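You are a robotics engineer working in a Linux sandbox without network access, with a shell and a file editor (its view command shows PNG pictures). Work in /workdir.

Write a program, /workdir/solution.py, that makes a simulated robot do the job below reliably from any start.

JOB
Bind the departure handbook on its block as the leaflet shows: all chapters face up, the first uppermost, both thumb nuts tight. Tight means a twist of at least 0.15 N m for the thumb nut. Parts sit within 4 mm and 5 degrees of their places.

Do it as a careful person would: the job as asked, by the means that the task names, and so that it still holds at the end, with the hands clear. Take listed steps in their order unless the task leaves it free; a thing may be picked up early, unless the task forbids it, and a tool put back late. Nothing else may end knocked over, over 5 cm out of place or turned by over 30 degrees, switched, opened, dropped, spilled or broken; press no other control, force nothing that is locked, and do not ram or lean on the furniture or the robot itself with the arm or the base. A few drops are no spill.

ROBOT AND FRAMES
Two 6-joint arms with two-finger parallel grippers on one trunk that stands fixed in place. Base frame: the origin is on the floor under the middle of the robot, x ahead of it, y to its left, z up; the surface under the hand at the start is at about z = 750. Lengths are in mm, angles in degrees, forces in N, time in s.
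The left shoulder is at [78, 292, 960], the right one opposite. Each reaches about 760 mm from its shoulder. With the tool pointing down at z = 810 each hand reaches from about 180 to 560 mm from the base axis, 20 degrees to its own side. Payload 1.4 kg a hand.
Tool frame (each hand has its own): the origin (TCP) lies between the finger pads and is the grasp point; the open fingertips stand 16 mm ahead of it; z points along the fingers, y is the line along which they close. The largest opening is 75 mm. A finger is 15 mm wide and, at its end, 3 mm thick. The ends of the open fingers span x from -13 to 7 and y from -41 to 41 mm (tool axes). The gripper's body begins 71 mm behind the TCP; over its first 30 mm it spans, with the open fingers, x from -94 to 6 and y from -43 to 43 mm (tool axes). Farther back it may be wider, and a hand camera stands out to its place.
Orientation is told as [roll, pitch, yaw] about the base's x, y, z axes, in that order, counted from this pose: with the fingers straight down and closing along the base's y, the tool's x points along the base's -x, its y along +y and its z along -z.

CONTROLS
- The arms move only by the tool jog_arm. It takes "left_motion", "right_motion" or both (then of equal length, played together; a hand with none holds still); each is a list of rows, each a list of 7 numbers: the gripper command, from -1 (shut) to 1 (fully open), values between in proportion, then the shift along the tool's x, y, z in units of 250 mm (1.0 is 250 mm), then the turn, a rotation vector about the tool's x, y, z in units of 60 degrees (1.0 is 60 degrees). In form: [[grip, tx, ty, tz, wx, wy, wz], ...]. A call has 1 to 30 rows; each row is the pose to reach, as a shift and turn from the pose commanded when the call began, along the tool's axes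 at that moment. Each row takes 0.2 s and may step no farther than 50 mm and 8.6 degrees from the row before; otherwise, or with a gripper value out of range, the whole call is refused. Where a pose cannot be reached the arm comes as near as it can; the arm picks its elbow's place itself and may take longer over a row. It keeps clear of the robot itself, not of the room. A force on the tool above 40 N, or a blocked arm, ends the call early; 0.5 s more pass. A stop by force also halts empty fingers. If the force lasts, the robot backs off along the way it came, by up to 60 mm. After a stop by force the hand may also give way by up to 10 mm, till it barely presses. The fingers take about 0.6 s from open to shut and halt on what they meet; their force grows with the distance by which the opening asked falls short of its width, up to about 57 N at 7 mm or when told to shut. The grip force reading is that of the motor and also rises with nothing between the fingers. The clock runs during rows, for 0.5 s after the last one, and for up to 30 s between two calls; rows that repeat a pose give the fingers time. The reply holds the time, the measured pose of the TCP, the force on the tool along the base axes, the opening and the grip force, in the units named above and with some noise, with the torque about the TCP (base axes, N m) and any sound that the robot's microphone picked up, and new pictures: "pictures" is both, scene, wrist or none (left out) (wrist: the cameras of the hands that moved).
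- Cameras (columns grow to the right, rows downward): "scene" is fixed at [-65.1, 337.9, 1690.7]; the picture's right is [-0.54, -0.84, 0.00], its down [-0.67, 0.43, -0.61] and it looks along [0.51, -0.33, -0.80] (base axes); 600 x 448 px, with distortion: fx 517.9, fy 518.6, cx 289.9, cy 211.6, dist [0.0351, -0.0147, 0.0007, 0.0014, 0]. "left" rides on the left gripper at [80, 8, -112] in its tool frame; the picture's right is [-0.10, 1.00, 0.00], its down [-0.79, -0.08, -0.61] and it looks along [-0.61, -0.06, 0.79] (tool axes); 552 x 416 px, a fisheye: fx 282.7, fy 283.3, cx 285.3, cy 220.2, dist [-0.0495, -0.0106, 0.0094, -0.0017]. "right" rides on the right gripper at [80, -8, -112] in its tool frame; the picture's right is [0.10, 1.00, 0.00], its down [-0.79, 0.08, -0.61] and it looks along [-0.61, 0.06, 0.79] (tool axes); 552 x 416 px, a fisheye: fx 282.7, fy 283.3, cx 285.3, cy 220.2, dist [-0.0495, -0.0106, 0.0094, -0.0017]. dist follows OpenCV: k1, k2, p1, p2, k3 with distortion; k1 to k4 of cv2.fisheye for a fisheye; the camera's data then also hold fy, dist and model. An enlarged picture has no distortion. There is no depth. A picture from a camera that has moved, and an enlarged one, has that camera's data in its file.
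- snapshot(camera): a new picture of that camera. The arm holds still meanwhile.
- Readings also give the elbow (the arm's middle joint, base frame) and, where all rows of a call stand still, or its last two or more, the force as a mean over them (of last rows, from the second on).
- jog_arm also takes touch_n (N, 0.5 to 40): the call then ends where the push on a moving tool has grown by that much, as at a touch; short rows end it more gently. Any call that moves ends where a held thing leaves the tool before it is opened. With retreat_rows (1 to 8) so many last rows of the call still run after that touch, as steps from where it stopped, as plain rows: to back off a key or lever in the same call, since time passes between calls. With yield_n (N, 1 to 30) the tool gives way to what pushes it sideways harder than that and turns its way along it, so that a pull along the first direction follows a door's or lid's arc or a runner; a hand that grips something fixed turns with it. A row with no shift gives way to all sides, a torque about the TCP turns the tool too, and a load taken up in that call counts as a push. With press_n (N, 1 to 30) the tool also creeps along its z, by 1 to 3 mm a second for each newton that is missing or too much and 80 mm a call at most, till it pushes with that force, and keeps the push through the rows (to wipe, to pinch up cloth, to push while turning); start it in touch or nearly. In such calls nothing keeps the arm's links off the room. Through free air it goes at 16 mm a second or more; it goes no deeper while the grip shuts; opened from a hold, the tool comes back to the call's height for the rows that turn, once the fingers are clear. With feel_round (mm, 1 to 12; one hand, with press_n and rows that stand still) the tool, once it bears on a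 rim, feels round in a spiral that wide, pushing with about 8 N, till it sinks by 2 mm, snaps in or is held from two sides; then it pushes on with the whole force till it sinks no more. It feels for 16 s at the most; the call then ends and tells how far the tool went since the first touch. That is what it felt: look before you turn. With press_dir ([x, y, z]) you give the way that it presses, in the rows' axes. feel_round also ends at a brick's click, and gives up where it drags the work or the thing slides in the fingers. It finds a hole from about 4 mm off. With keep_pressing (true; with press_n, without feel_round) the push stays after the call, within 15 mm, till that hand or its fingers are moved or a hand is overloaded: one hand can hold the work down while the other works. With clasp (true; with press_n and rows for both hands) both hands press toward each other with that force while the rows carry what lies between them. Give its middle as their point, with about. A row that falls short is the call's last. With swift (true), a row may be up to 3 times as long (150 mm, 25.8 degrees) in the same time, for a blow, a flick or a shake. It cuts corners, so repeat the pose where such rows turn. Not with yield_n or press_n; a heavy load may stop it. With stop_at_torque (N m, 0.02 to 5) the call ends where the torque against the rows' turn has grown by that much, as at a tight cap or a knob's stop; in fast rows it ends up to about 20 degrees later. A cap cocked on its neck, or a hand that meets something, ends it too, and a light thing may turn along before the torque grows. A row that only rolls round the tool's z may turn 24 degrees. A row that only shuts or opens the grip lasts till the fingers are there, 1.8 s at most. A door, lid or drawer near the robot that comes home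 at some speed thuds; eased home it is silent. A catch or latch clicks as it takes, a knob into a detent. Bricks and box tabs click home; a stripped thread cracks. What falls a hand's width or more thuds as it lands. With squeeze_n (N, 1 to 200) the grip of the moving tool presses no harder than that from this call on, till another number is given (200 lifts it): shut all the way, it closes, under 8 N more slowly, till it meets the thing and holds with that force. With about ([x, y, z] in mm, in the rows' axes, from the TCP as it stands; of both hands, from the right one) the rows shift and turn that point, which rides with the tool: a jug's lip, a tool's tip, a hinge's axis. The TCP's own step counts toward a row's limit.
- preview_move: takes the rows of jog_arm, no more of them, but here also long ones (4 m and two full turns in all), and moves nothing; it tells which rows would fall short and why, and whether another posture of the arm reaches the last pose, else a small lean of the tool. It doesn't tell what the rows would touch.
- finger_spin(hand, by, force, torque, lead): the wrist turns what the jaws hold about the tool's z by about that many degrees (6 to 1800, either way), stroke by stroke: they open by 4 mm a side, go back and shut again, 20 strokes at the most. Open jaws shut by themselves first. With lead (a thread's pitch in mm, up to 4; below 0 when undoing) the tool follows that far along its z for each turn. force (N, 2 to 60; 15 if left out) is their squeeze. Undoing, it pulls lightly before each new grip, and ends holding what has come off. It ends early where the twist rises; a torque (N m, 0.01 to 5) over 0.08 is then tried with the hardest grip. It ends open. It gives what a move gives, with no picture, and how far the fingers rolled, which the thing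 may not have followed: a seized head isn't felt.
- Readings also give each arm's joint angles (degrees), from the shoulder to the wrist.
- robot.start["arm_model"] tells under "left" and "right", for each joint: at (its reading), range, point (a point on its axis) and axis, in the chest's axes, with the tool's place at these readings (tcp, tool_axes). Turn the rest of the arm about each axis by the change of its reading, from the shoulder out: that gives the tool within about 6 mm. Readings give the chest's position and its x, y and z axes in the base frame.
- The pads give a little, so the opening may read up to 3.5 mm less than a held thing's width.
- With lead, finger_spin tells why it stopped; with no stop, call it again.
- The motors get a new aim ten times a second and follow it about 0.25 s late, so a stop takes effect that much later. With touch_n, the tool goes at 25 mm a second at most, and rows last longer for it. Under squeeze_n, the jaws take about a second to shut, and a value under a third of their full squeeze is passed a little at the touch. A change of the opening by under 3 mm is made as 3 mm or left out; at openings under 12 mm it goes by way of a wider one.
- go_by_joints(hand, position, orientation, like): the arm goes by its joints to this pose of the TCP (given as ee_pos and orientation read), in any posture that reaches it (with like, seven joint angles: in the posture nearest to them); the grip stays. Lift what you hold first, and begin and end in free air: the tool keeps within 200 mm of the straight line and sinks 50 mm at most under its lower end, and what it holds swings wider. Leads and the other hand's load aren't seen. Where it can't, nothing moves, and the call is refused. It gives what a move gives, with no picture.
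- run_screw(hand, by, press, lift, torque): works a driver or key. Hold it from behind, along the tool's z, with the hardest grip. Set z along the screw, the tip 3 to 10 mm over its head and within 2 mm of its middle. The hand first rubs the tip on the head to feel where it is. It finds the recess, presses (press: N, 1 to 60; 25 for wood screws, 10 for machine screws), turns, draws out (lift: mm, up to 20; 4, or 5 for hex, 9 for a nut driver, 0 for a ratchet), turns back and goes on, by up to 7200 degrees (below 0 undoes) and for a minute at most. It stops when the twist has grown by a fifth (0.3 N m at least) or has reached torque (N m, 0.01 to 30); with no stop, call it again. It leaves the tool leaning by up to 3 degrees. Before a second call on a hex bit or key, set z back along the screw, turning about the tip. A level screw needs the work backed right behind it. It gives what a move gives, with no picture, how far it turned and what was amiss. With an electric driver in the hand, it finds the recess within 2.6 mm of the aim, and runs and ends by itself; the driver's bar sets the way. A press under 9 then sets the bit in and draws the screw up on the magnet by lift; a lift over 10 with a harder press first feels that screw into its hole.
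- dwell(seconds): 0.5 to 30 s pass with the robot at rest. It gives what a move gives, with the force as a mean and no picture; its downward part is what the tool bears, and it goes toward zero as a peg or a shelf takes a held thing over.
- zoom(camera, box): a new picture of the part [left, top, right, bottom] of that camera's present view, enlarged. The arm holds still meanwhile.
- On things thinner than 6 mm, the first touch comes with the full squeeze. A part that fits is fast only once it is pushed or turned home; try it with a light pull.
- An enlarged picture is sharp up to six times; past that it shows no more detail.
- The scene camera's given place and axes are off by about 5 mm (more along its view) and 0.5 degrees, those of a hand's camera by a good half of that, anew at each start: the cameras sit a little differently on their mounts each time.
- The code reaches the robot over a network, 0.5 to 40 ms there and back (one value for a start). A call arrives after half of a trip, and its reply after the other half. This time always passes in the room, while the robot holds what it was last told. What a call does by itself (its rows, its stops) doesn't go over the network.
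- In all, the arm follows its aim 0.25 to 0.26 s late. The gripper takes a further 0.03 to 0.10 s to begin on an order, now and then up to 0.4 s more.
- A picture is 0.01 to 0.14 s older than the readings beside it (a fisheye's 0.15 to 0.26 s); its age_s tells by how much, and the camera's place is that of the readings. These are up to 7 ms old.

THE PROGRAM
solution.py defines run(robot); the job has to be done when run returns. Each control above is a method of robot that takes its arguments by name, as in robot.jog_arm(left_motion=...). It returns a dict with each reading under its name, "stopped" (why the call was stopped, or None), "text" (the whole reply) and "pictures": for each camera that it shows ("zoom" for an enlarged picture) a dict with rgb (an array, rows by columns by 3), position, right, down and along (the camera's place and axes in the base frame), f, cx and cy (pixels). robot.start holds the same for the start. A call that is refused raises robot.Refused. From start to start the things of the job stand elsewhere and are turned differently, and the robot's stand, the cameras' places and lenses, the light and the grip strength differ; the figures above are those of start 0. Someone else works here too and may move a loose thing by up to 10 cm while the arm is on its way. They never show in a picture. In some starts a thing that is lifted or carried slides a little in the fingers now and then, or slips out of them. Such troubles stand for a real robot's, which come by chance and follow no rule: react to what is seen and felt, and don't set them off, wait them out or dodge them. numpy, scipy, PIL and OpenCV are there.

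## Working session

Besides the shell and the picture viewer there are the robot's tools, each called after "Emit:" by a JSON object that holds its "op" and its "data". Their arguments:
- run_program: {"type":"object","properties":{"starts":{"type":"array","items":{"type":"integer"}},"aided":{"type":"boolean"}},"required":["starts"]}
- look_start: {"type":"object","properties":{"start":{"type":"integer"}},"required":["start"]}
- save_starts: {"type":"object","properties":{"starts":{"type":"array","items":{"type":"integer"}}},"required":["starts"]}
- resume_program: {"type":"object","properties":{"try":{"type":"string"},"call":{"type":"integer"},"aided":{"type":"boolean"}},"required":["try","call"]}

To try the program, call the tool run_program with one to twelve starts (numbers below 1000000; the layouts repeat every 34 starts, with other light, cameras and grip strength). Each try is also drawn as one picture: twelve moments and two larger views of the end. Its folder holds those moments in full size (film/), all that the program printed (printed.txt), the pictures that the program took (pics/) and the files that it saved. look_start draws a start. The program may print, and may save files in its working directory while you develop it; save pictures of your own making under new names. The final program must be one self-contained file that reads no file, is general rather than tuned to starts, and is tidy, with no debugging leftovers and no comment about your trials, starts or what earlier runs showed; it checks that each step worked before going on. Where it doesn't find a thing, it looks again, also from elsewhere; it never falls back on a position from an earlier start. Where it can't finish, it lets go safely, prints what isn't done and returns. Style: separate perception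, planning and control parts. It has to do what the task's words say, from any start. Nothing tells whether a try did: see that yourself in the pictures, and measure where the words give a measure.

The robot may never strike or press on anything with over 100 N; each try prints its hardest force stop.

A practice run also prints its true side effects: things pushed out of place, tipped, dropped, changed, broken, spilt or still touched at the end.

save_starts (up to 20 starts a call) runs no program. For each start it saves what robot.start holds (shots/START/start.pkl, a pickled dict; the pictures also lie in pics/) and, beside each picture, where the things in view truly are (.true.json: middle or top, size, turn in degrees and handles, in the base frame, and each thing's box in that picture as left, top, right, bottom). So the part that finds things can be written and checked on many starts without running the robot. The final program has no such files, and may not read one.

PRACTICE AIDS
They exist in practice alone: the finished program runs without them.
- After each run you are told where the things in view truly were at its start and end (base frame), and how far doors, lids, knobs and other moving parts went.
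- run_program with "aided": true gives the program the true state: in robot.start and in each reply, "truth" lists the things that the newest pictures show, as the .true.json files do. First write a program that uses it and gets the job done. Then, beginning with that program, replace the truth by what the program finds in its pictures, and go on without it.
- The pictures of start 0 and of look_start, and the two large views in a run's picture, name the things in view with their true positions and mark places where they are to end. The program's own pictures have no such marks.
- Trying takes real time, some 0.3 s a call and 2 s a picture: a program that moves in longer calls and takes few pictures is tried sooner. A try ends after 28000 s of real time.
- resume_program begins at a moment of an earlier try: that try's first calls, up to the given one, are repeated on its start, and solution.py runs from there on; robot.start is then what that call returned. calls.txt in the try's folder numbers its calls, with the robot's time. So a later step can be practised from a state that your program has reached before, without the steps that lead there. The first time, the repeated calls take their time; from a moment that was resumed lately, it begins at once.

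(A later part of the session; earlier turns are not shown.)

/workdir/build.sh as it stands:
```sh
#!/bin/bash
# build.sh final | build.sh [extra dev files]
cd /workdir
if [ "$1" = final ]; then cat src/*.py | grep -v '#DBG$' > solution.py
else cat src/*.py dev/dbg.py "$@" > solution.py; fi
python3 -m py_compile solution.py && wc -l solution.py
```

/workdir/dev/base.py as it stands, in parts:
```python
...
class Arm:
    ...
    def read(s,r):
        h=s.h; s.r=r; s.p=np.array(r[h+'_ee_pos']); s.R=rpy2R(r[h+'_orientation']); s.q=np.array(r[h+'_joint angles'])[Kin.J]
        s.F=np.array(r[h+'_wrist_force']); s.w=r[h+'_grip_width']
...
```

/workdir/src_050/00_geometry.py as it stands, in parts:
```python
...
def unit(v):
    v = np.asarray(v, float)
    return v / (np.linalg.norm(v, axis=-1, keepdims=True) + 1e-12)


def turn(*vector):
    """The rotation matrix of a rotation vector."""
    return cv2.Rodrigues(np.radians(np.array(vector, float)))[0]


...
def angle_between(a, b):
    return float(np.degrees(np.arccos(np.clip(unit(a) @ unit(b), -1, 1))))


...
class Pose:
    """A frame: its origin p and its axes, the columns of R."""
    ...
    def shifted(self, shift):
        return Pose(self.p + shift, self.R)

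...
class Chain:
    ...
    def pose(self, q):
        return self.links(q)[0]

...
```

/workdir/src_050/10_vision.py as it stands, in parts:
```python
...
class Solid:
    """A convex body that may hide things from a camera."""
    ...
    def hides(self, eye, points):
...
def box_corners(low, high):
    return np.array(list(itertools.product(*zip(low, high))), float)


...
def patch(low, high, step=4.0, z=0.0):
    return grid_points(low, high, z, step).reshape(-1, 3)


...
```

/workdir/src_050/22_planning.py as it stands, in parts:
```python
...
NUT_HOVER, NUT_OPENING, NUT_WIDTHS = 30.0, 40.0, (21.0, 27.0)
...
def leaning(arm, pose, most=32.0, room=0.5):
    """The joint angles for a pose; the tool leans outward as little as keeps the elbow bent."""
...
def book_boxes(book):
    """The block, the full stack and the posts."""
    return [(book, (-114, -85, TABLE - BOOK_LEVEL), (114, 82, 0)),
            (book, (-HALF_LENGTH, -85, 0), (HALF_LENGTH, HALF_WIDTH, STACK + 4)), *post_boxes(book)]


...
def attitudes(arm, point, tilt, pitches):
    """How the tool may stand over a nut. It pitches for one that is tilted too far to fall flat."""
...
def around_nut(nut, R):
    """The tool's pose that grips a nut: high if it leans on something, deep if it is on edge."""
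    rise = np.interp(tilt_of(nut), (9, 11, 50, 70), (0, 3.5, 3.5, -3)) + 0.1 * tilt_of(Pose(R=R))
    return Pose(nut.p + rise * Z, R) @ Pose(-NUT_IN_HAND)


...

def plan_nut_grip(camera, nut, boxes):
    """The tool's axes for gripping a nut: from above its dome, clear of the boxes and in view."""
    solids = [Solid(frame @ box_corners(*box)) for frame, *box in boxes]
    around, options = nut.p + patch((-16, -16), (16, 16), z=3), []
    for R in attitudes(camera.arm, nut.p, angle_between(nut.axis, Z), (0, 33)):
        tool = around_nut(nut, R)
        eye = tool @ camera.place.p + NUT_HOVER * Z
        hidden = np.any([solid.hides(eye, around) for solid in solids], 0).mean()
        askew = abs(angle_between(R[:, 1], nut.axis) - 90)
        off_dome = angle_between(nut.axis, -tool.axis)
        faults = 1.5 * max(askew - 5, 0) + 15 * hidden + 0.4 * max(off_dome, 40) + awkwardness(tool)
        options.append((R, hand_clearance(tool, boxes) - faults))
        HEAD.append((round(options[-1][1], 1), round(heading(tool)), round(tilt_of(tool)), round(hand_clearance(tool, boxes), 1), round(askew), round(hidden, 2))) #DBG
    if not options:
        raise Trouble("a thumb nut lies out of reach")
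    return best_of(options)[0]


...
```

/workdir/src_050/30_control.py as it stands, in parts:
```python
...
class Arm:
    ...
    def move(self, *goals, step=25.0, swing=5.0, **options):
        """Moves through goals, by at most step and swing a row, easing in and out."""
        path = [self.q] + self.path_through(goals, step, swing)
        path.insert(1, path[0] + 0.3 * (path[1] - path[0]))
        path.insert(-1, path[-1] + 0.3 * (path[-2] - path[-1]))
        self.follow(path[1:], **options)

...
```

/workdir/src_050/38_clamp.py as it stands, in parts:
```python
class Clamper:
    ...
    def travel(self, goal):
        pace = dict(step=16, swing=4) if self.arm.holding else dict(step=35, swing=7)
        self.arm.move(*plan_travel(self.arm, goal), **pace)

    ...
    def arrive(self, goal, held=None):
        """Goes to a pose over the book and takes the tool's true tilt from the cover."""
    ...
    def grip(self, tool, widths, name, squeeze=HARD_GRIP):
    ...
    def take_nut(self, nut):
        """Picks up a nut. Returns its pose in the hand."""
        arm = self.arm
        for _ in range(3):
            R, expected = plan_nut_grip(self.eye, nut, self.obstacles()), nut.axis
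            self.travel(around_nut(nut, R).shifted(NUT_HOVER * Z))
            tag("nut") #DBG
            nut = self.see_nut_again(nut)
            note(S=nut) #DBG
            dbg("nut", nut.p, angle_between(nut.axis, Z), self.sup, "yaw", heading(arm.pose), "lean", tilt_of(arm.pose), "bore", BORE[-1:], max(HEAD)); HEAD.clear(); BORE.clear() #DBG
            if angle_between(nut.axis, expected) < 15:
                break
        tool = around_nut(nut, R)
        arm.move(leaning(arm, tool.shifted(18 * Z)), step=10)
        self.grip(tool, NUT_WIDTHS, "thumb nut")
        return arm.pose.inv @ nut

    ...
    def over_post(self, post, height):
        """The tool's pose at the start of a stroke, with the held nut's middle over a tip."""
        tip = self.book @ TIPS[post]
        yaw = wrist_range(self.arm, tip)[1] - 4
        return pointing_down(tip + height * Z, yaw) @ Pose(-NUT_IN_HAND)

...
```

```bash
cd /workdir; cat src/14_fasteners.py | grep -v '#DBG'; cat src/40_job.py; cat dev/resume.py
```

```text
def front_model(eye, margin=0.0):
    """The front cover's outline and printed band, less what the strip and a margin may hide."""
    edges, face = Edges(), FRONT.thickness / 2
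    edges.solids = [Solid(box_corners((-96, 55, face), (96, 71 + margin, face + 4)))]
    edges.outline(*sheet_boxes(FRONT)[0], eye, "navy", 4.0)
    if eye[1] > HALF_WIDTH:    # from there, its spine blurs with those of the chapters
        edges.keep(edges.rows[:, 0, 1] < HALF_WIDTH - 1)
    for x, side, colour in ((-57.6, 1, "yellow"), (-45.6, -1, "yellow"), (-34.9, -1, "red")):
        edges.line((x, -72, face), (x, 50, face), side * X, colour)
    edges.line((-57, 51.5, face), (-46, 51.5, face), -Y, "yellow", 2.0)
    edges.line((-45, 51.5, face), (-35, 51.5, face), -Y, "red", 2.0)
    return edges


def find_front(view, guess):
    """The front cover, which lies level near a guessed pose.

    Its spine counts only in the last step, since the strip's inner edge can pass for it.
    """
    spread = (8, 8, 6, 1.2, 1.2, 2)
    fit = partial(fit_edges, view, partial(front_model, margin=2.5), spread=spread)
    found = best_of(fit(guess @ Pose(y * Y), (16, 9, 5, 3)) for y in (0, -9, 9))
    if found[1] < 0.8:
        guess, _ = search_plane(view, face_pattern(FRONT), guess, (120, 120), range(-30, 31, 4))[0]
        found = best_of([found, fit(guess, (24, 16, 9, 5, 3))])
    return fit_edges(view, front_model, found[0], (5, 3), spread)[0], found[1]


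# The board's frame lies in the middle of its top, the strip's in its middle; x runs along them.
BOARD_HALF, BOARD_LEVEL = np.array([100.0, 55.0]), 758.0
STRIP_HALF = np.array([95.0, 9.0, 2.0])
STRIP_ON_RAILS = np.array([0.0, -25.0, 14.0])
STRIP_SEAT = Pose([0, 62, STACK + STRIP_HALF[2]])
GLARE = 0.13    # bright steel seems to reach that far beyond its edges
NUT_RADIUS, NUT_HEIGHT, NUT_WALL = 12.35, 14.0, 13.2
NUT_SEAT = STACK + 2 * STRIP_HALF[2] + NUT_HEIGHT / 2
THREAD, PITCH = 5.0, 0.8    # a nut's way down its post, in all and for each turn
SNUG, TIGHT, HOME = 0.08, 0.15, 0.38    # twists on a nut, N m


def board_model(eye):
    edges = Edges()
    edges.outline((*-BOARD_HALF, TABLE - BOARD_LEVEL), (*BOARD_HALF, 0), eye, "wood")
    return edges


def find_board(view, near, extent=(220, 220)):
    around = patch(-BOARD_HALF - 15, BOARD_HALF + 15, 3)
    inside = (np.abs(around[:, :2]) < BOARD_HALF).all(1)
    pattern = [(around[inside], "wood", 1.0), (around[~inside], "wood", -0.8)]
    frame = Pose([*near[:2], BOARD_LEVEL])
    guess, _ = search_plane(view, pattern, frame, extent, range(-85, 91, 5), 4)[0]
    return fit_edges(view, board_model, guess, (16, 10, 6, 3), (10, 10, 6, 0.7, 0.7, 4))


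def strip_model(eye):
    edges, corner = Edges(), STRIP_HALF + GLARE * Y
    for side in (-1, 1):
        edges.line(corner * (-1, side, 1), corner * (1, side, 1), -side * Y, "grey", 4.0)
    for hole in HOLES * X:
        near_rim = np.degrees(np.arctan2(*(eye - hole)[1::-1])) + np.arange(-80, 81, 10)
        edges.arc(hole + corner * Z, HOLE_RADIUS - GLARE, near_rim, 1, "grey")
    return edges


def find_strip(view, guess, extent=(24, 24), yaws=range(-6, 7, 2)):
    """The strip near a guessed pose, by its grey face with the two holes."""
    around = patch(-STRIP_HALF[:2] - 6, STRIP_HALF[:2] + 6, 1.0)
    inside = (np.abs(around) <= STRIP_HALF).all(1)
    hole = np.hypot(np.abs(around[:, 0]) - HOLES[1, 0], around[:, 1]) < HOLE_RADIUS
    pattern = [(around[inside & ~hole], "grey", 1.0), (around[~inside], "grey", -0.8),
               (around[hole], "grey", -0.3)]
    face = Pose(STRIP_HALF * Z)
    moved = search_plane(view, pattern, guess @ face, extent, yaws, 1.5)[0][0] @ face.inv
    return best_of(fit_edges(view, strip_model, start, (16, 10, 6, 3), (4, 4, 3, 0.5, 1.5, 2))
                   for start in (moved, guess))


def find_strip_on_rails(view, board):
    """The strip on the rails along either side of the board."""
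    places = [board @ Pose(STRIP_ON_RAILS * (1, side, 1)) for side in (1, -1)]
    return best_of(find_strip(view, place, (24, 24), range(-15, 16, 3)) for place in places)


def nut_model(eye):
    """A nut's silhouette and the near rim of its top. It mirrors the room, so any colour counts."""
    edges, top = Edges(), np.sign(eye[2]) * NUT_WALL / 2 * Z
    near = np.degrees(np.arctan2(eye[1], eye[0]))
    flank = np.degrees(np.arccos(min(1, NUT_RADIUS / np.hypot(eye[0], eye[1] + 1e-6))))
    angles = np.arange(-176.25, 180, 7.5)
    edges.arc(top, NUT_RADIUS, near + angles, -1, "any")
    edges.arc(-top, NUT_RADIUS, near + angles[np.abs(angles) < flank - 10], -1, "any")
    if np.hypot(eye[0], eye[1]) > 0.7 * abs(eye[2]):
        for side in (-1, 1):
            outward = turn(0, 0, near + side * flank) @ X
            edges.line(NUT_RADIUS * outward - top, NUT_RADIUS * outward + top, -outward, "any", 2.0)
    return edges


def spot_nuts(view, frame, extent):
    """Round brass spots in a frame's plane."""
    around = patch((-22, -22), (22, 22), 2)
    radius = np.linalg.norm(around, axis=1)
    pattern = [(around[radius < NUT_RADIUS], "brass", 1.0),
               (around[(radius > NUT_RADIUS + 3) & (radius < 22)], "brass", -1.0)]
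    spots = search_plane(view, pattern, frame, extent, [0], 2, 4)
    return [spot for spot, score in spots if score > 0.35]


def shows_bore(view, face):
    """Whether a face of a nut is the flat one with the dark bore, and not the dome."""
    ring = np.array([turn(0, 0, a) @ X for a in range(0, 360, 20)])
    middles = patch((-2, -2), (2, 2), 0.4)[:, None]
    bore, *around = (tone(view.colours(face @ (middles + radius * ring)))[2]
                     for radius in (1.8, 3.7, 5.5, 7, 8.5))
    return np.median(around[0] - bore - np.ptp(around, axis=0), axis=1).max() > 0.3


def find_nut(view, guess, spread):
    """A nut seen close up, with z toward its dome. A pose unlike the guess has to fit better."""
    ray, spread = unit(guess.p - view.pose.p), (spread,) * 3 + (15, 15, 1)
    tilts = [turn(0, 0, a) @ turn(35, 0, 0) for a in range(0, 360, 60)]
    tilts += [turn(0, 0, a) @ turn(90, 0, 0) for a in range(0, 180, 30)]
    nut, support = guess, 0.0
    shifts = (0 * Z, -5 * Z, 10 * ray, -10 * ray)
    for shift, R in itertools.product(shifts, [guess.R, np.eye(3)] + tilts):
        fit = fit_edges(view, nut_model, Pose(guess.p + shift, R), (36, 24, 14, 8, 5), spread)
        if fit[1] > support + 0.05:
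            nut, support = fit
        if support > 0.9:
            break
    over = Pose(R=turn(180, 0, 0))
    nut = nut @ over if nut.axis @ ray > 0 else nut
    if nut.axis @ ray > -0.25:
        return nut @ over if nut.axis @ guess.axis < 0 else nut, support
    return nut @ over if shows_bore(view, nut @ Pose(NUT_HEIGHT / 2 * Z)) else nut, support


def rubs(twists):
    """Whether a nut has come down on the strip, by the twists felt at short steps of the wrist."""
    return len(twists) > 4 and np.median(twists[-5:]) > SNUG


def stopped_dead(twists):
    """Whether a nut is home and tight.

    While it only rubs on the strip, the twist grows slowly, and the other nut can ease it again.
    Once it is home, the twist leaps, and falls as the fingers ride over one of its corners.
    """
    peaks = [peak for k, peak in enumerate(twists[1:-1], 1)
             if peak > min(twists[:k][-2:]) + 0.15 and peak > min(twists[k + 1:]) + 0.12]
    return max(peaks, default=0) > HOME and np.median(twists) > TIGHT


# ======================================================================================
# The job
# ======================================================================================

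TRIES = 5
Step = collections.namedtuple("Step", "name worker act check", defaults=[None])


def plan_job(stacker, clamper):
    def hand_over():
        stacker.finish()
        clamper.cover = stacker.book @ place_of(FRONT)

    steps = [Step("find the sorter and the book", stacker, stacker.survey, stacker.sees_posts)]
    steps += [Step(f"put on the {sheet.name}", stacker, partial(stacker.put_on, sheet),
                   partial(stacker.lies_in_place, sheet)) for sheet in SHEETS]
    steps += [Step("take the right hand away", stacker, hand_over),
              Step("put on the clamping strip", clamper, clamper.put_on_strip,
                   clamper.strip_lies_in_place)]
    steps += [Step(f"screw on the {name} thumb nut", clamper, partial(clamper.put_on_nut, post),
                   partial(clamper.nut_is_run_down, post))
              for post, name in enumerate(("near", "far"))]
    return steps + [Step("tighten the thumb nuts", clamper, clamper.tighten_nuts)]


def carry_out(step):
    """Tries a step till its check passes. Returns whether it did."""
    dbg("=====", step.name, step.worker.arm.reply["time_s"], round(time.time() - T0)) #DBG
    for attempt in range(TRIES):
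        try:
            if attempt:
                step.worker.recover()
                if step.check and step.check():
                    return True
            step.act()
            if not step.check or step.check():
                return True
            raise Trouble("the result does not look right")
        except (Trouble, step.worker.arm.robot.Refused) as trouble:
            print(f"Could not {step.name} at try {attempt + 1}: {trouble}")
            dbg("TROUBLE", trouble) #DBG
    return False


def run(robot):
    left, right = (Camera(robot, Arm(robot, hand)) for hand in ("left", "right"))
    stacker, clamper = Stacker(left, right), Clamper(left)
    steps = plan_job(stacker, clamper)
    steps = HOOK(robot, stacker, clamper, steps) #DBG
    undone = [step.name for step in itertools.dropwhile(carry_out, steps)]
    for worker in (stacker, clamper):
        try:
            worker.finish()
        except Trouble as trouble:
            print(f"Could not park the {worker.arm.hand} hand: {trouble}")
    print("Not done: " + "; ".join(undone) if undone else "The handbook is bound.")
# define N (start), and HOOK; makes robot.start complete in a resume
def PRE(robot):
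    s=pickle.load(open(f'/workdir/shots/{N}/start.pkl','rb'))
    st=dict(s);st.update(robot.dwell(seconds=0.5));st['pictures']={}
    for h in ('left','right'):
        p=dict(s['pictures'][h]);T=tool_pose(st,h)@tool_pose(s,h).inv
        p['position']=T@p['position']
        for k in ('right','down','along'):p[k]=T.R@p[k]
        st['pictures'][h]=p
    robot.start=st
```

```bash
cd /workdir; cat dev/striptest.py; cat dev/dbg.py | head -80; grep -n "def close_up" -A22 src/30_control.py src/10_vision.py | cut -c1-170; grep -n "475\.\|476\.\|477\.\|478\.\|479\.\|48[0-3]\." runs/050_start172/calls.txt | cut -c1-140 | head -20
```

```text
def HOOK(robot, S, C, steps):
    C.AIMS=np.vstack([[0,4.5,0],C.AIMS])
    def light(a=steps[9].act):
        a();KEPT[:]=[dict(k,rgb=k['rgb'][:2,:2]) for k in KEPT]
    steps[9]=steps[9]._replace(act=light)
    return steps[:11]
import pickle, time
np.set_printoptions(precision=2, suppress=True, linewidth=220)
_LOG = open('log.txt', 'w')
def dbg(*a, level=1):
    print(' '.join(' '.join(str(round(float(x), 2)) if isinstance(x, (float, np.floating)) else str(x) for x in a).split()).replace('[ ', '['), file=_LOG, flush=True)
def odd_lines(r):
    for l in r['text'].split('\n'):
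        if not l.startswith(('time_s', 'left_', 'right_', 'chest', 'left joints allow', 'right joints allow')): dbg('  REPLY', r.get('time_s'), l)
def ps(P): return f"{P.p.round(1)} {turn_of(P.R).round(1)}"
def truth(r, name): return [t for t in r.get('truth', []) if name in t['name']]
KEPT = []
TAG = ['']
def keep(v): KEPT.append(dict(tag=TAG[0], rgb=np.clip(v.rgb + .5, 0, 255).astype(np.uint8), p=v.pose.p, R=v.pose.R, focal=v.focal, centre=v.centre, model=v.model, dist=v.dist, solids=[s.faces for s in v.solids], notes={}))
def note(**k): KEPT[-1]['notes'].update({a: (b.p, b.R) if isinstance(b, Pose) else b for a, b in k.items()})
PLAYS = []
def dump(): pickle.dump(KEPT, open('views.pkl', 'wb')); pickle.dump(PLAYS, open('plays.pkl', 'wb'))
def tag(t): TAG[0] = t
QUICK = 1e9
T0 = time.time()
def HOOK(robot, stacker, clamper, steps): return steps
_run = run
def run(robot):
    try: PRE(robot); _run(robot)
    finally: dump()
def PRE(robot): pass
299:299 475.8 s jog_arm
300:300 476.8 s dwell
301:301 477.5 s go_by_joints
302:302 479.3 s jog_arm
303:303 481.4 s jog_arm
```

```bash
cd /workdir; grep -n "class Camera" -A60 src/*.py | cut -d- -f3- | cut -c1-150 | head -80; cat dev/flip.py; cat src/20_planning.py | grep -v '#DBG' | sed -n 1,60p
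```

```text
src/12_things.py:278:class Camera:
    """A hand's camera, with its colour cast and its true place on the gripper."""

    def __init__(self, robot, arm):
        self.robot, self.arm = robot, arm
        self.mount, self.balance, self.calibrated = Pose(), np.ones(3), False
        self.picture = robot.start["pictures"][arm.hand]
        self.place = arm.pose.inv @ self._view(self.picture).pose
        self.last = self._view(self.picture)

    def _view(self, picture):
        correction = self.arm.pose @ self.mount @ self.arm.reading.inv
        return View(picture, correction, self.balance, self.arm.solids())

    def look(self):
        self.picture = self.robot.snapshot(camera=self.arm.hand)["pictures"][self.arm.hand]
        self.last = self._view(self.picture)
        keep(self.last) #DBG
        return self.last

    def close_up(self, points, margin=12):
        """An enlarged picture around points of the last view."""
        pixels = self.last.project(points)
        size = np.array(self.last.rgb.shape[1::-1])
        low = np.clip(pixels.min(0) - margin, 0, size - 2 * margin)
        high = np.clip(pixels.max(0) + margin, 2 * margin, size)
        reply = self.robot.zoom(camera=self.arm.hand, box=[int(v) for v in (*low, *high)])
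        keep(self._view(reply["pictures"]["zoom"])) #DBG
        return self._view(reply["pictures"]["zoom"])

    def calibrate(self):
        """Takes the colour cast from the table and the mount's error from the open fingers."""
        self.balance = self.balance * white_balance(self.look())
        view = self._view(self.picture)
        view.solids = []
        seen, support = find_fingers(view, self.arm.pose, self.arm.width)
        if support > 0.6:
            self.mount, self.calibrated = seen.inv @ self.arm.pose @ self.mount, True
        dbg("calibrate", self.arm.hand, self.balance, ps(self.mount), support) #DBG
        self.last = self._view(self.picture)
        return self.last


# turns a nut onto its side and over (by pretending it is the other way up), then rights it
def HOOK(robot, S, C, steps):
    global shows_bore
    arm=C.arm;real=shows_bore
    S.watch_book();C.cover=S.book@place_of(FRONT)
    def nuts(): return [(t['centre'],t['tilt']) for t in truth(robot.snapshot(camera='left'),'nut')]
    try:
        C.take_strip();C.travel((C.book@Pose([0,0,8])@C.strip_grasp));C.let_go()
    except Trouble as t: dbg('TROUBLE',t);C.recover()
    last=[None]
    def once():
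        try:
            view=C.search(lambda v:v,'x')
            sp=spot_nuts(view.behind(book_boxes(C.book)),Pose([*(view.pose.p[:2]+(50,0)),TABLE+11]),(170,200))
            s=sp[0] if last[0] is None else min(sp,key=lambda s:np.linalg.norm(s.p-last[0]))
            nut,sup=find_nut(C.eye.close_up(s.p,40),s,4.0);note(S=nut);dbg('loose',nut.p,angle_between(nut.axis,Z),BORE[-1:],sup)
            h=C.take_nut(nut);C.set_nut_down(h);last[0]=arm.pose.p-45*Z
        except Trouble as t: dbg('TROUBLE',t);C.recover()
        n=nuts();dbg('RESULT',n);return max([t for c,t in n]+[0])
    for target in (170,80):
        shows_bore=lambda *a: not real(*a)
        dbg('=== spoil')
        for k in range(5):
            if once()>target:break
        shows_bore=real
        dbg('=== right')
        for k in range(5):
            if once()<50:break
    return []
# ======================================================================================
# Planning
# ======================================================================================

SIDEWAYS = np.array([40, 50, 100, -60, 70, 85.0])    # the right arm's posture with a level sheet


def first_within_reach(arm, poses, near=None, room=3.0):
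    """The joint angles for the first pose that the arm reaches with room to spare."""
    for pose in poses:
        q, miss = arm.solve(pose, near)
        if miss < 1 and arm.chain.room(q) > room:
            return q
    raise Trouble(f"the {arm.hand} arm does not reach far enough")


def plan_view(camera, target, offset, R):
    """A camera's place relative to a target, leaning back toward the robot as far as it must."""
    poses = (Pose(target, turn(0, -lean, 0)) @ Pose(offset, R) @ Pose(-camera.place.p)
             for lean in (0, 5, 10, 15, -5, 20, -10, 25, 30, -15, 35, 40))
    return first_within_reach(camera.arm, poses, camera.arm.chain.home)


def plan_slot_view(camera, sorter, stance, aside):
    """Where the right camera looks along a standing sheet."""
    return plan_view(camera, sorter @ (stance.p * Y), sorter.R @ (-185, aside, 150),
                     sorter.R @ turn(0, -24, 0) @ TOOL_DOWN)


def plan_rise(arm, level=990.0):
    """The pose straight above the tool's, as near to a level as the arm reaches."""
    for rise in np.arange(level - arm.pose.p[2], 0, -15):
        if arm.solve(arm.pose.shifted(rise * Z))[1] < 0.1:
            return arm.pose.shifted(rise * Z)
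    return arm.pose


def plan_rest(arm):
    """High up in front of its shoulder, clear of the work and of the other arm."""
    outward = 25 * np.sign(arm.chain.points[0][1])
    return np.array([outward, 5, 90, 80, 90, outward])


def plan_station(camera, book):
    """Where the left camera watches the posts, with the whole sheet above the fingers in view."""
    return plan_view(camera, book @ (0, 62, POST_HEIGHT), book.R @ (0, 48, 216),
                     book.R @ turn(-33, 0, 0) @ turn(0, 0, 90) @ TOOL_DOWN)


def sheet_over_posts(book, sheet, height, pitch=8.0):
    """A held sheet whose holes' lower rims are at a height over the tips of the posts.

    It goes on spine first, which keeps the wrist and the lower finger high.
    """
    pitch = np.interp(height, (-15, 0), (max(pitch, 12), pitch))
    return (book @ Pose([0, 62, POST_HEIGHT + height], turn(-pitch, 0, 0))
            @ Pose([0, -62, sheet.thickness / 2]))


def release_height(sheet):
```

```bash
cd /workdir; cat dev/ed.py; python3 - <<'E'
exec(open('dev/ed.py').read())
f='src/22_planning.py'
s=open(f).read()
s=s.replace('''def plan_nut_grip(camera, nut, boxes):
    """The tool's axes for gripping a nut: from above its dome, clear of the boxes and in view."""
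    solids = [Solid(frame @ box_corners(*box)) for frame, *box in boxes]
    around, options = nut.p + patch((-16, -16), (16, 16), z=3), []
    for R in attitudes(camera.arm, nut.p, angle_between(nut.axis, Z), (0, 33)):
        tool = around_nut(nut, R)
        eye = tool @ camera.place.p + NUT_HOVER * Z
        hidden = np.any([solid.hides(eye, around) for solid in solids], 0).mean()
''','''def hidden_share(eye, nut, boxes):
    """How much of a nut's place the boxes hide from a point."""
    around = nut.p + patch((-16, -16), (16, 16), z=3)
    solids = [Solid(frame @ box_corners(*box)) for frame, *box in boxes]
    return np.any([solid.hides(eye, around) for solid in solids], 0).mean()


def plan_nut_view(camera, nut, R, book):
    """Where the tool hovers to see a nut: over it, or drawn back till the book does not hide it."""
    for back in (0, 25, 50, 75):
        tool = around_nut(nut, R).shifted(NUT_HOVER * Z - back * unit(R[:, 0] * (1, 1, 0)))
        if hidden_share(tool @ camera.place.p, nut, book_boxes(book)[:2]) < 0.1:
            break
    return tool


def plan_nut_grip(camera, nut, boxes):
    """The tool's axes for gripping a nut: from above its dome, clear of the boxes and in view."""
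    options = []
    for R in attitudes(camera.arm, nut.p, angle_between(nut.axis, Z), (0, 33)):
        tool = around_nut(nut, R)
        hidden = hidden_share(tool @ camera.place.p + NUT_HOVER * Z, nut, boxes)
''')
open(f,'w').write(s)
f='src/38_clamp.py'
s=open(f).read()
s=s.replace('''            self.travel(around_nut(nut, R).shifted(NUT_HOVER * Z))
''','''            self.travel(plan_nut_view(self.eye, nut, R, self.book))
''')
s=s.replace('''        arm.move(leaning(arm, tool.shifted(18 * Z)), step=10)
        self.grip(tool, NUT_WIDTHS''','''        if np.linalg.norm((tool.p - arm.pose.p)[:2]) > 15:
            arm.move(leaning(arm, tool.shifted(NUT_HOVER * Z)), step=10)
        arm.move(leaning(arm, tool.shifted(18 * Z)), step=10)
        self.grip(tool, NUT_WIDTHS''')
open(f,'w').write(s)
E
ls shots | tr '\n' ' '; sed -n 295,312p runs/050_start172/calls.txt; grep -n "calibrate\|^posts" runs/050_start172/log.txt | cut -c1-200; grep -n "def survey" -B3 -A32 src/34_stack.py | grep -v DBG
```

```text
def sub(p, a, b, n=1):
    s=open(p).read(); assert a in s, (p, a); open(p,'w').write(s.replace(a,b,n))
def between(p, a, b, new):
    s=open(p).read(); i=s.index(a); j=s.index(b,i) if b else len(s); open(p,'w').write(s[:i]+new+s[j:])
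0 1 10 11 12 13 14 15 16 17 18 19 2 20 21 22 23 24 25 26 27 28 29 3 30 31 32 33 4 5 6 62 7 8 9 295 467.3 s jog_arm
296 469.4 s jog_arm
297 471.5 s jog_arm
298 472.8 s jog_arm
299 475.8 s jog_arm
300 476.8 s dwell
301 477.5 s go_by_joints
302 479.3 s jog_arm
303 481.4 s jog_arm
304 484.3 s jog_arm
305 484.3 s snapshot
306 484.4 s snapshot
307 484.5 s zoom
308 486.0 s jog_arm
309 486.0 s snapshot
310 486.1 s snapshot
311 486.2 s zoom
312 491.1 s jog_arm
2:calibrate right [0.93 1. 0.99] [-0.1 -2.6 1.3] [-0. 0.2 0.2] 0.91
5:calibrate left [0.96 1.04 1.03] [-2. 1.1 0.4] [0.1 0. -0.2] 0.99
8:posts [-0.3 0.2 0.4] [0. 0. -0.1] 1.16
14:posts [-0.1 0.2 0.4] [0. 0. -0.1] 1.14
24:posts [0.1 0.1 -0. ] [0. 0. 0.] 0.86
31:posts [-0.2 0. -0.4] [0. 0. -0.1] 0.82
41:posts [-0.2 -0.2 -0.8] [0. 0. -0.3] 1.01
50:posts [-0.1 -0.2 0. ] [0. 0. 0.] 0.97
51:posts [-0.1 -0. 0. ] [0. 0. -0.1] 1.0
57:posts [0.1 0. 1.2] [-0. -0. 0.2] 1.0
73:posts [0. -0. 0.] [-0. -0. 0.1] 1.11
80:posts [-0. -0. 0.4] [0. 0. 0.] 1.13
93:posts [0. 0. -0.8] [0. 0. 0.] 1.06
100:posts [-0. -0. 0.4] [0. 0. 0.] 1.04
104:posts [0.2 -0. -0.4] [-0. -0. 0.2] 1.35
111:posts [-0.1 0.1 0.8] [0. 0. -0.2] 1.38
118:posts [0. -0.1 -0.8] [0. 0. 0.] 1.35
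126:posts [0. -0. 0.] [-0. -0. 0.1] 1.34
127:posts [-0. -0. 0.4] [0. 0. 0.] 1.35
133:posts [-0.1 -0. 0. ] [0. 0. -0.1] 1.39
137:posts [0. -0. 0.] [-0. -0. 0.1] 1.47
144:posts [0. 0.1 0.4] [0. 0. -0.1] 1.54
151:posts [-0.3 -0.2 -1.6] [0. 0. -0.2] 1.09
161:posts [1.4 0.2 -29.5] [0. -0. 0.6] 1.18 [-1.17 0.49 -0.01]
53-        self.stances = {}     # how the waiting sheets stand in the sorter
54-        self.tops = [None]    # the sheets that may lie uppermost on the book
55-
56:    def survey(self):
57-        for arm in (self.watcher.arm, self.arm):
58-            if arm.pose.p[2] < 990:
59-                arm.move(Pose([*arm.pose.p[:2], 1000], turn(0, -10, 0) @ TOOL_DOWN))
60-        self.find_sorter(SHEETS)
61-        self.watch_book()
62-
63-    def find_sorter(self, sheets):
64-        find = partial(find_sorter, sheets=sheets, near=(460, -250))
65-        self.sorter, self.stances = locate(self.eye, self.SORTER_LOOKOUTS, find, "sorter")
67-
68-    def watch_book(self):
69-        """Finds the book and brings the left hand's camera over its posts."""
70-        eye, arm = self.watcher, self.watcher.arm
71-        find = partial(find_book, tops=self.tops, near=(460, 170))
72-        book = locate(eye, self.BOOK_LOOKOUTS, find, "book")[0]
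73-        arm.move(plan_station(eye, book))
74-        arm.relax()
76-        book, support = find_book(eye.look(), self.tops, book.p, (40, 40))
78-        if support < 0.5:
79-            raise Trouble("the book is not where it was seen")
80-        self.book = arm.level(book)
81-
82-    def sees_posts(self):
83-        if not self.book:
84-            return False
86-        book, score = find_posts(self.watcher.close_up(self.book @ TIPS, 16), self.book)
```

Emit:
{"op": "save_starts", "data": {"starts": [172]}}

```text
shots/172: start.pkl, pics/000_scene.true.json, pics/000_right.true.json, pics/000_left.true.json
```

```bash
cd /workdir; cat > dev/h172.py <<'E'
N=172
def HOOK(robot, S, C, steps):
    C.eye.balance=np.array([0.96,1.04,1.03]);C.eye.mount=Pose([-2,1.1,0.4],turn(0.1,0,-0.2));C.eye.calibrated=True
    C.cover=Pose([401,214,842],turn(0,0,-4.3))
    C.arm.opening=NUT_OPENING
    C.arrive(C.over_post(0,32));C.arrive(C.over_post(0,32))
    S.finish=lambda:None
    return steps[11:]
E
./build.sh dev/resume.py dev/h172.py; grep -n "insurance" -A40 runs/050_start210/log.txt | cut -c1-200 | head -70
```

```text
2172 solution.py
49:===== put on the insurance chapter 112.3 169
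50-sorter [493. -358.6 906.4] [-1.1 -0.1 -2.2] 0.82 [0.1 0. -0.1] [0. 0. 0.] 0.9
51-rpre [-1. -0.1 1.5] [-0.3 0.3 0.2] 0.77
52-shut 3.4 [-1.8 1.9 -0.5]
53-hover 139.6 [1.7 -25. 38.5] [-7.9 0.3 -0.8] 0.99 bias [-20.1 2.4 8.7] [1.3 -1.7 -0.8]
54-posts [-0.8 0.1 -3.1] [0. 0. -1.4] 0.99
55-align 142.6 [-0.9 -2.1 9.4] [-8.4 0.2 0.2] 0.99 bias [-19.4 2.8 9.2] [1.4 -1.9 -0.8]
56-miss [-2.5 -2.8 -2.5 -2.6]
57-trim [1.9 2.5 -4.4 -0.1 -0.2 -0.2] [0.14 1.13 -1.03 0. 0. -0.16] [0.11 1.29 -1.17 -0.12 0. 0.1 ]
58-align 144.8 [2.3 0.1 5.5] [-8.3 0.3 0.2] 0.99 bias [-19.8 3.1 9.2] [1.4 -1.8 -0.7]
59-miss [1.2 -0.5 1.2 -0.2]
60-trim [-1.2 0.3 -0.5 -0.2 -0.3 -0.2] [0. -0. 0. 0. -0.24 -0.21] [-0.09 -0.11 0. 0.12 -0.28 -0.12]
61-align 147.0 [2.4 0. 5.3] [-8.4 0.2 0.2] 0.98 bias [-20. 2.9 9.6] [1.5 -1.9 -0.5]
62-miss [1.2 -0.5 1.2 -0.2]
63-trim [-1.3 0.3 -0.3 -0.1 -0.2 -0.2] [0. 0. 0. 0. -0.25 0. ] [0.02 0.01 0. -0.02 0.01 0.1 ]
64-align 149.2 [2.4 0. 5.3] [-8.4 0.2 0.2] 0.99 bias [-20.2 3. 9.6] [1.6 -1.8 -0.5]
65-miss [1.2 -0.5 1.2 -0.2]
66-trim [-1.3 0.3 -0.3 -0.1 -0.2 -0.2] [0. 0. 0. 0. -0.25 0. ] [-0.08 0.05 0.05 -0.18 -0.79 -0.03]
67-align 151.4 [-1.6 1. 5.5] [-8.4 0.2 1.1] 0.99 bias [-19.9 2.4 9.5] [1.6 -1.8 -0.7]
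68-miss [-2.8 -0.1 -2.8 1.4]
69-trim [2.7 -0.7 -0.5 -0.1 -0.2 -1.1] [0. 0. 0. 0. 0.57 0. ] [-0.11 -0.14 0.01 0.23 0.2 -0.03]
70-align 153.0 [-1.9 1.2 5.7] [-8.3 0.2 1.1] 0.99 bias [-18.5 1.3 9.7] [1.4 -1.8 -1. ]
71-miss [-3.1 0. -3.1 1.6]
72-trim [3. -0.8 -0.7 -0.2 -0.2 -1.1] [0. 0. -0. 0.11 0.65 0. ] [-0.01 0.05 -0.03 -0.15 0.68 0. ]
73-align 155.2 [1.5 0.4 6.1] [-8.3 0.1 0.4] 1.0 bias [-18.4 1.2 9.5] [1.5 -1.8 -1. ]
74-miss [0.3 -0.3 0.3 0.3]
75-down 157.6 [1.3 0.2 4.3] [-8.3 0.6 0.4] 1.0 bias [-18.8 1.4 8.9] [1.3 -1.5 -0.9]
76-align 159.8 [1.2 0.3 4.9] [-8.3 0.4 0.5] 1.0 bias [-19.1 1.9 9.9] [1.4 -1.7 -0.9]
77-miss [0.1 -0.9 0. -0.3]
78-down 162.2 [0.1 0.1 1.5] [-8.3 2.2 0.5] 0.96 bias [-19.8 2.7 9.1] [1.4 -1.6 -0.7]
79-align 163.8 [0.5 0.3 3.5] [-8.1 1.8 0.5] 0.98 bias [-19.3 2.4 9.9] [1.6 -1.8 -0.8]
80-miss [0.3 -0.3 0.3 0.2]
81-down 166.2 [0. 0. 0.9] [-8.3 2.7 0.5] 0.97 bias [-19.7 2.5 8.9] [1.5 -1.7 -0.8]
82-align 167.8 [0.5 0.3 3.7] [-8. 2.2 0.4] 0.98 bias [-19.4 2.5 9.8] [1.6 -1.8 -0.7]
83-miss [-1.1 -0.1 -1.1 0.2]
84-down 170.2 [-0. 0. 0.6] [-8.2 3.3 0.4] 0.98 bias [-19.9 2.9 9. ] [1.6 -1.7 -0.7]
85-align 171.8 [0.5 0.3 3.9] [-7.8 2.6 0.4] 0.99 bias [-19.4 2.5 9.9] [1.6 -1.9 -0.8]
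86-miss [-0.4 0.6 -0.5 0.9]
87-down 174.2 [-0.1 -0. -0. ] [-8.1 4. 0.4] 0.99 bias [-19.6 2.8 9.2] [1.6 -1.7 -0.8]
88-align 175.8 [0.6 0.4 4.5] [-7.5 3.1 0.3] 0.98 bias [-19.6 2.9 9.8] [1.5 -1.8 -0.7]
89-miss [-0.4 0. -0.5 0.2]
--
127:TROUBLE the insurance chapter does not go onto the posts
128-posts [0.1 0.2 0.4] [0. 0. -0.1] 1.0
129-posts [0.1 0. 0. ] [0. 0. 0.] 0.99
130-lies [0. 0. 0.] [0. 0. 0.] 0.0
131-hover 237.3 [0.2 -26.4 37. ] [-8.4 0.3 0. ] 0.99 bias [-20. 2.9 9.1] [1.2 -1.8 -0.8]
132-posts [0. -0. 0.] [-0. -0. 0.1] 0.97
133-align 240.6 [-0.5 1.2 4.3] [-8.6 -0.3 0.6] 0.98 bias [-19.6 2.6 9.5] [1.6 -1.8 -0.8]
134-miss [-1.6 0.4 -1.6 1.3]
135-trim [1.7 -0.8 0.8 0.1 0.3 -0.6] [0. -0. -0. 0. 0.38 0.19] [0.03 -0.11 -0.01 0.1 0.64 -0.15]
136-align 242.8 [1. 0.8 4.1] [-8.7 -0.4 0.3] 1.0 bias [-18.8 2.3 9.8] [1.6 -1.8 -1.1]
137-miss [-0. 0.2 -0. 0.7]
138-down 245.2 [2.5 0.3 3.7] [-8.5 -0.1 -0. ] 1.0 bias [-20.1 2.6 9.5] [1.3 -1.5 -0.7]
139-align 247.3 [3.1 0.6 6.7] [-8.4 -0.6 -0.1] 0.99 bias [-20.1 2.8 10.1] [1.5 -1.9 -0.7]
140-miss [1.7 -0.4 1.7 -0.5]
141-trim [-1.9 0.4 -1.7 -0.1 0.6 0.1] [0. 0. -0. 0.52 -0.32 0.32] [0. 0.06 -0.03 0.74 -0.25 0.39]
142-align 248.9 [1.9 0.5 3.8] [-8.5 0.2 0.1] 1.0 bias [-20.3 3.2 9.9] [1.6 -1.7 -0.6]
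143-miss [0.9 -0.4 0.9 -0.4]
144-down 251.3 [1.8 0.5 3.8] [-8.4 0.2 0.1] 1.0 bias [-20.2 2.8 9.3] [1.4 -1.5 -0.6]
145-align 253.5 [1.9 0.6 4.1] [-8.4 0.2 0.1] 1.0 bias [-20. 2.9 10.4] [1.5 -1.8 -0.7]
146-miss [1.5 0.2 1.5 0.3]
147-trim [-1.4 -0.2 0.9 -0.1 -0.2 -0.1] [0. 0. 0.24 -0.49 -0.13 0. ] [-0.04 0.05 0.49 -0.75 -0.16 -0.03]
148-align 255.7 [0.3 -0.5 4.4] [-8.3 -0.1 0. ] 0.99 bias [-20.3 3. 10.3] [1.5 -1.7 -0.5]
149-miss [-0.1 -0.8 -0.1 -0.8]
150-down 258.1 [-0.1 -0.5 3.3] [-8.3 0.2 0.1] 0.97 bias [-20.2 3. 9.4] [1.4 -1.5 -0.6]
151-align 260.3 [0.4 -0.2 6.4] [-8. -0.4 0. ] 1.0 bias [-19.9 2.9 10.1] [1.4 -1.7 -0.7]
152-miss [-1.6 -0.7 -1.6 -0.6]
153-trim [1.5 0.6 -1.4 0. 0.4 -0. ] [0. -0. -0.43 0.84 0. 0. ] [-0.03 -0.04 -0.37 0.31 -0.04 0.04]
154-align 261.9 [2. 0.6 7.9] [-8.1 -0.6 0. ] 0.98 bias [-19.9 2.7 9.6] [1.6 -1.6 -0.7]
```

Emit:
{"op": "resume_program", "data": {"try": "050_start172", "call": 303}}

```text
start 172: the program ran to its end; ended at 1251 s after 447 calls; force stops 0; side effects: none; picture: runs/052_start172/film.png
truly, at the start (base frame, mm): daily life chapter middle [374.0, -243.0, 835.0], turned 132.0 degrees; enrolment chapter middle [374.0, -123.0, 835.0], turned 121.0 degrees; insurance chapter middle [374.0, -303.0, 835.0], turned 106.0 degrees; bank chapter middle [374.0, -183.0, 835.0], turned 90.0 degrees; housing chapter middle [374.0, -93.0, 835.0], turned 73.0 degrees; flight chapter middle [374.0, -273.0, 835.0], turned 59.0 degrees; visa chapter middle [374.0, -153.0, 835.0], turned 48.0 degrees; front cover middle [374.0, -213.0, 830.0], turned 90.0 degrees; clamping strip middle [444.0, 408.0, 772.0], turned -100.0 degrees; thumb nut middle [308.0, 403.0, 757.0], turned -158.0 degrees; thumb nut middle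 [442.0, 341.0, 757.0], turned -45.0 degrees; back cover middle [408.0, 219.0, 835.0], turned -90.0 degrees; binding block middle [408.0, 220.0, 782.0], turned -90.0 degrees; chapter sorter middle [374.0, -198.0, 778.0], turned -90.0 degrees; fastener board middle [448.0, 433.0, 760.0], turned -100.0 degrees
truly, at the end (base frame, mm): daily life chapter middle [406.0, 214.0, 815.0], turned -91.0 degrees; enrolment chapter middle [406.0, 214.0, 819.0], turned -91.0 degrees; insurance chapter middle [406.0, 214.0, 823.0], turned -91.0 degrees; bank chapter middle [406.0, 214.0, 827.0], turned -91.0 degrees; housing chapter middle [406.0, 214.0, 831.0], turned -91.0 degrees; flight chapter middle [406.0, 214.0, 835.0], turned -91.0 degrees; visa chapter middle [407.0, 214.0, 839.0], turned -90.0 degrees; front cover middle [406.0, 219.0, 842.0], turned -92.0 degrees; clamping strip middle [409.0, 281.0, 846.0], turned -91.0 degrees; thumb nut middle [448.0, 281.0, 855.0], turned 171.0 degrees; thumb nut middle [368.0, 281.0, 855.0], turned -70.0 degrees; back cover middle [408.0, 219.0, 835.0], turned -91.0 degrees; binding block middle [408.0, 220.0, 782.0], turned -90.0 degrees; chapter sorter middle [374.0, -198.0, 778.0], turned -90.0 degrees; fastener board middle [448.0, 433.0, 760.0], turned -100.0 degrees
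The handbook is bound.
```

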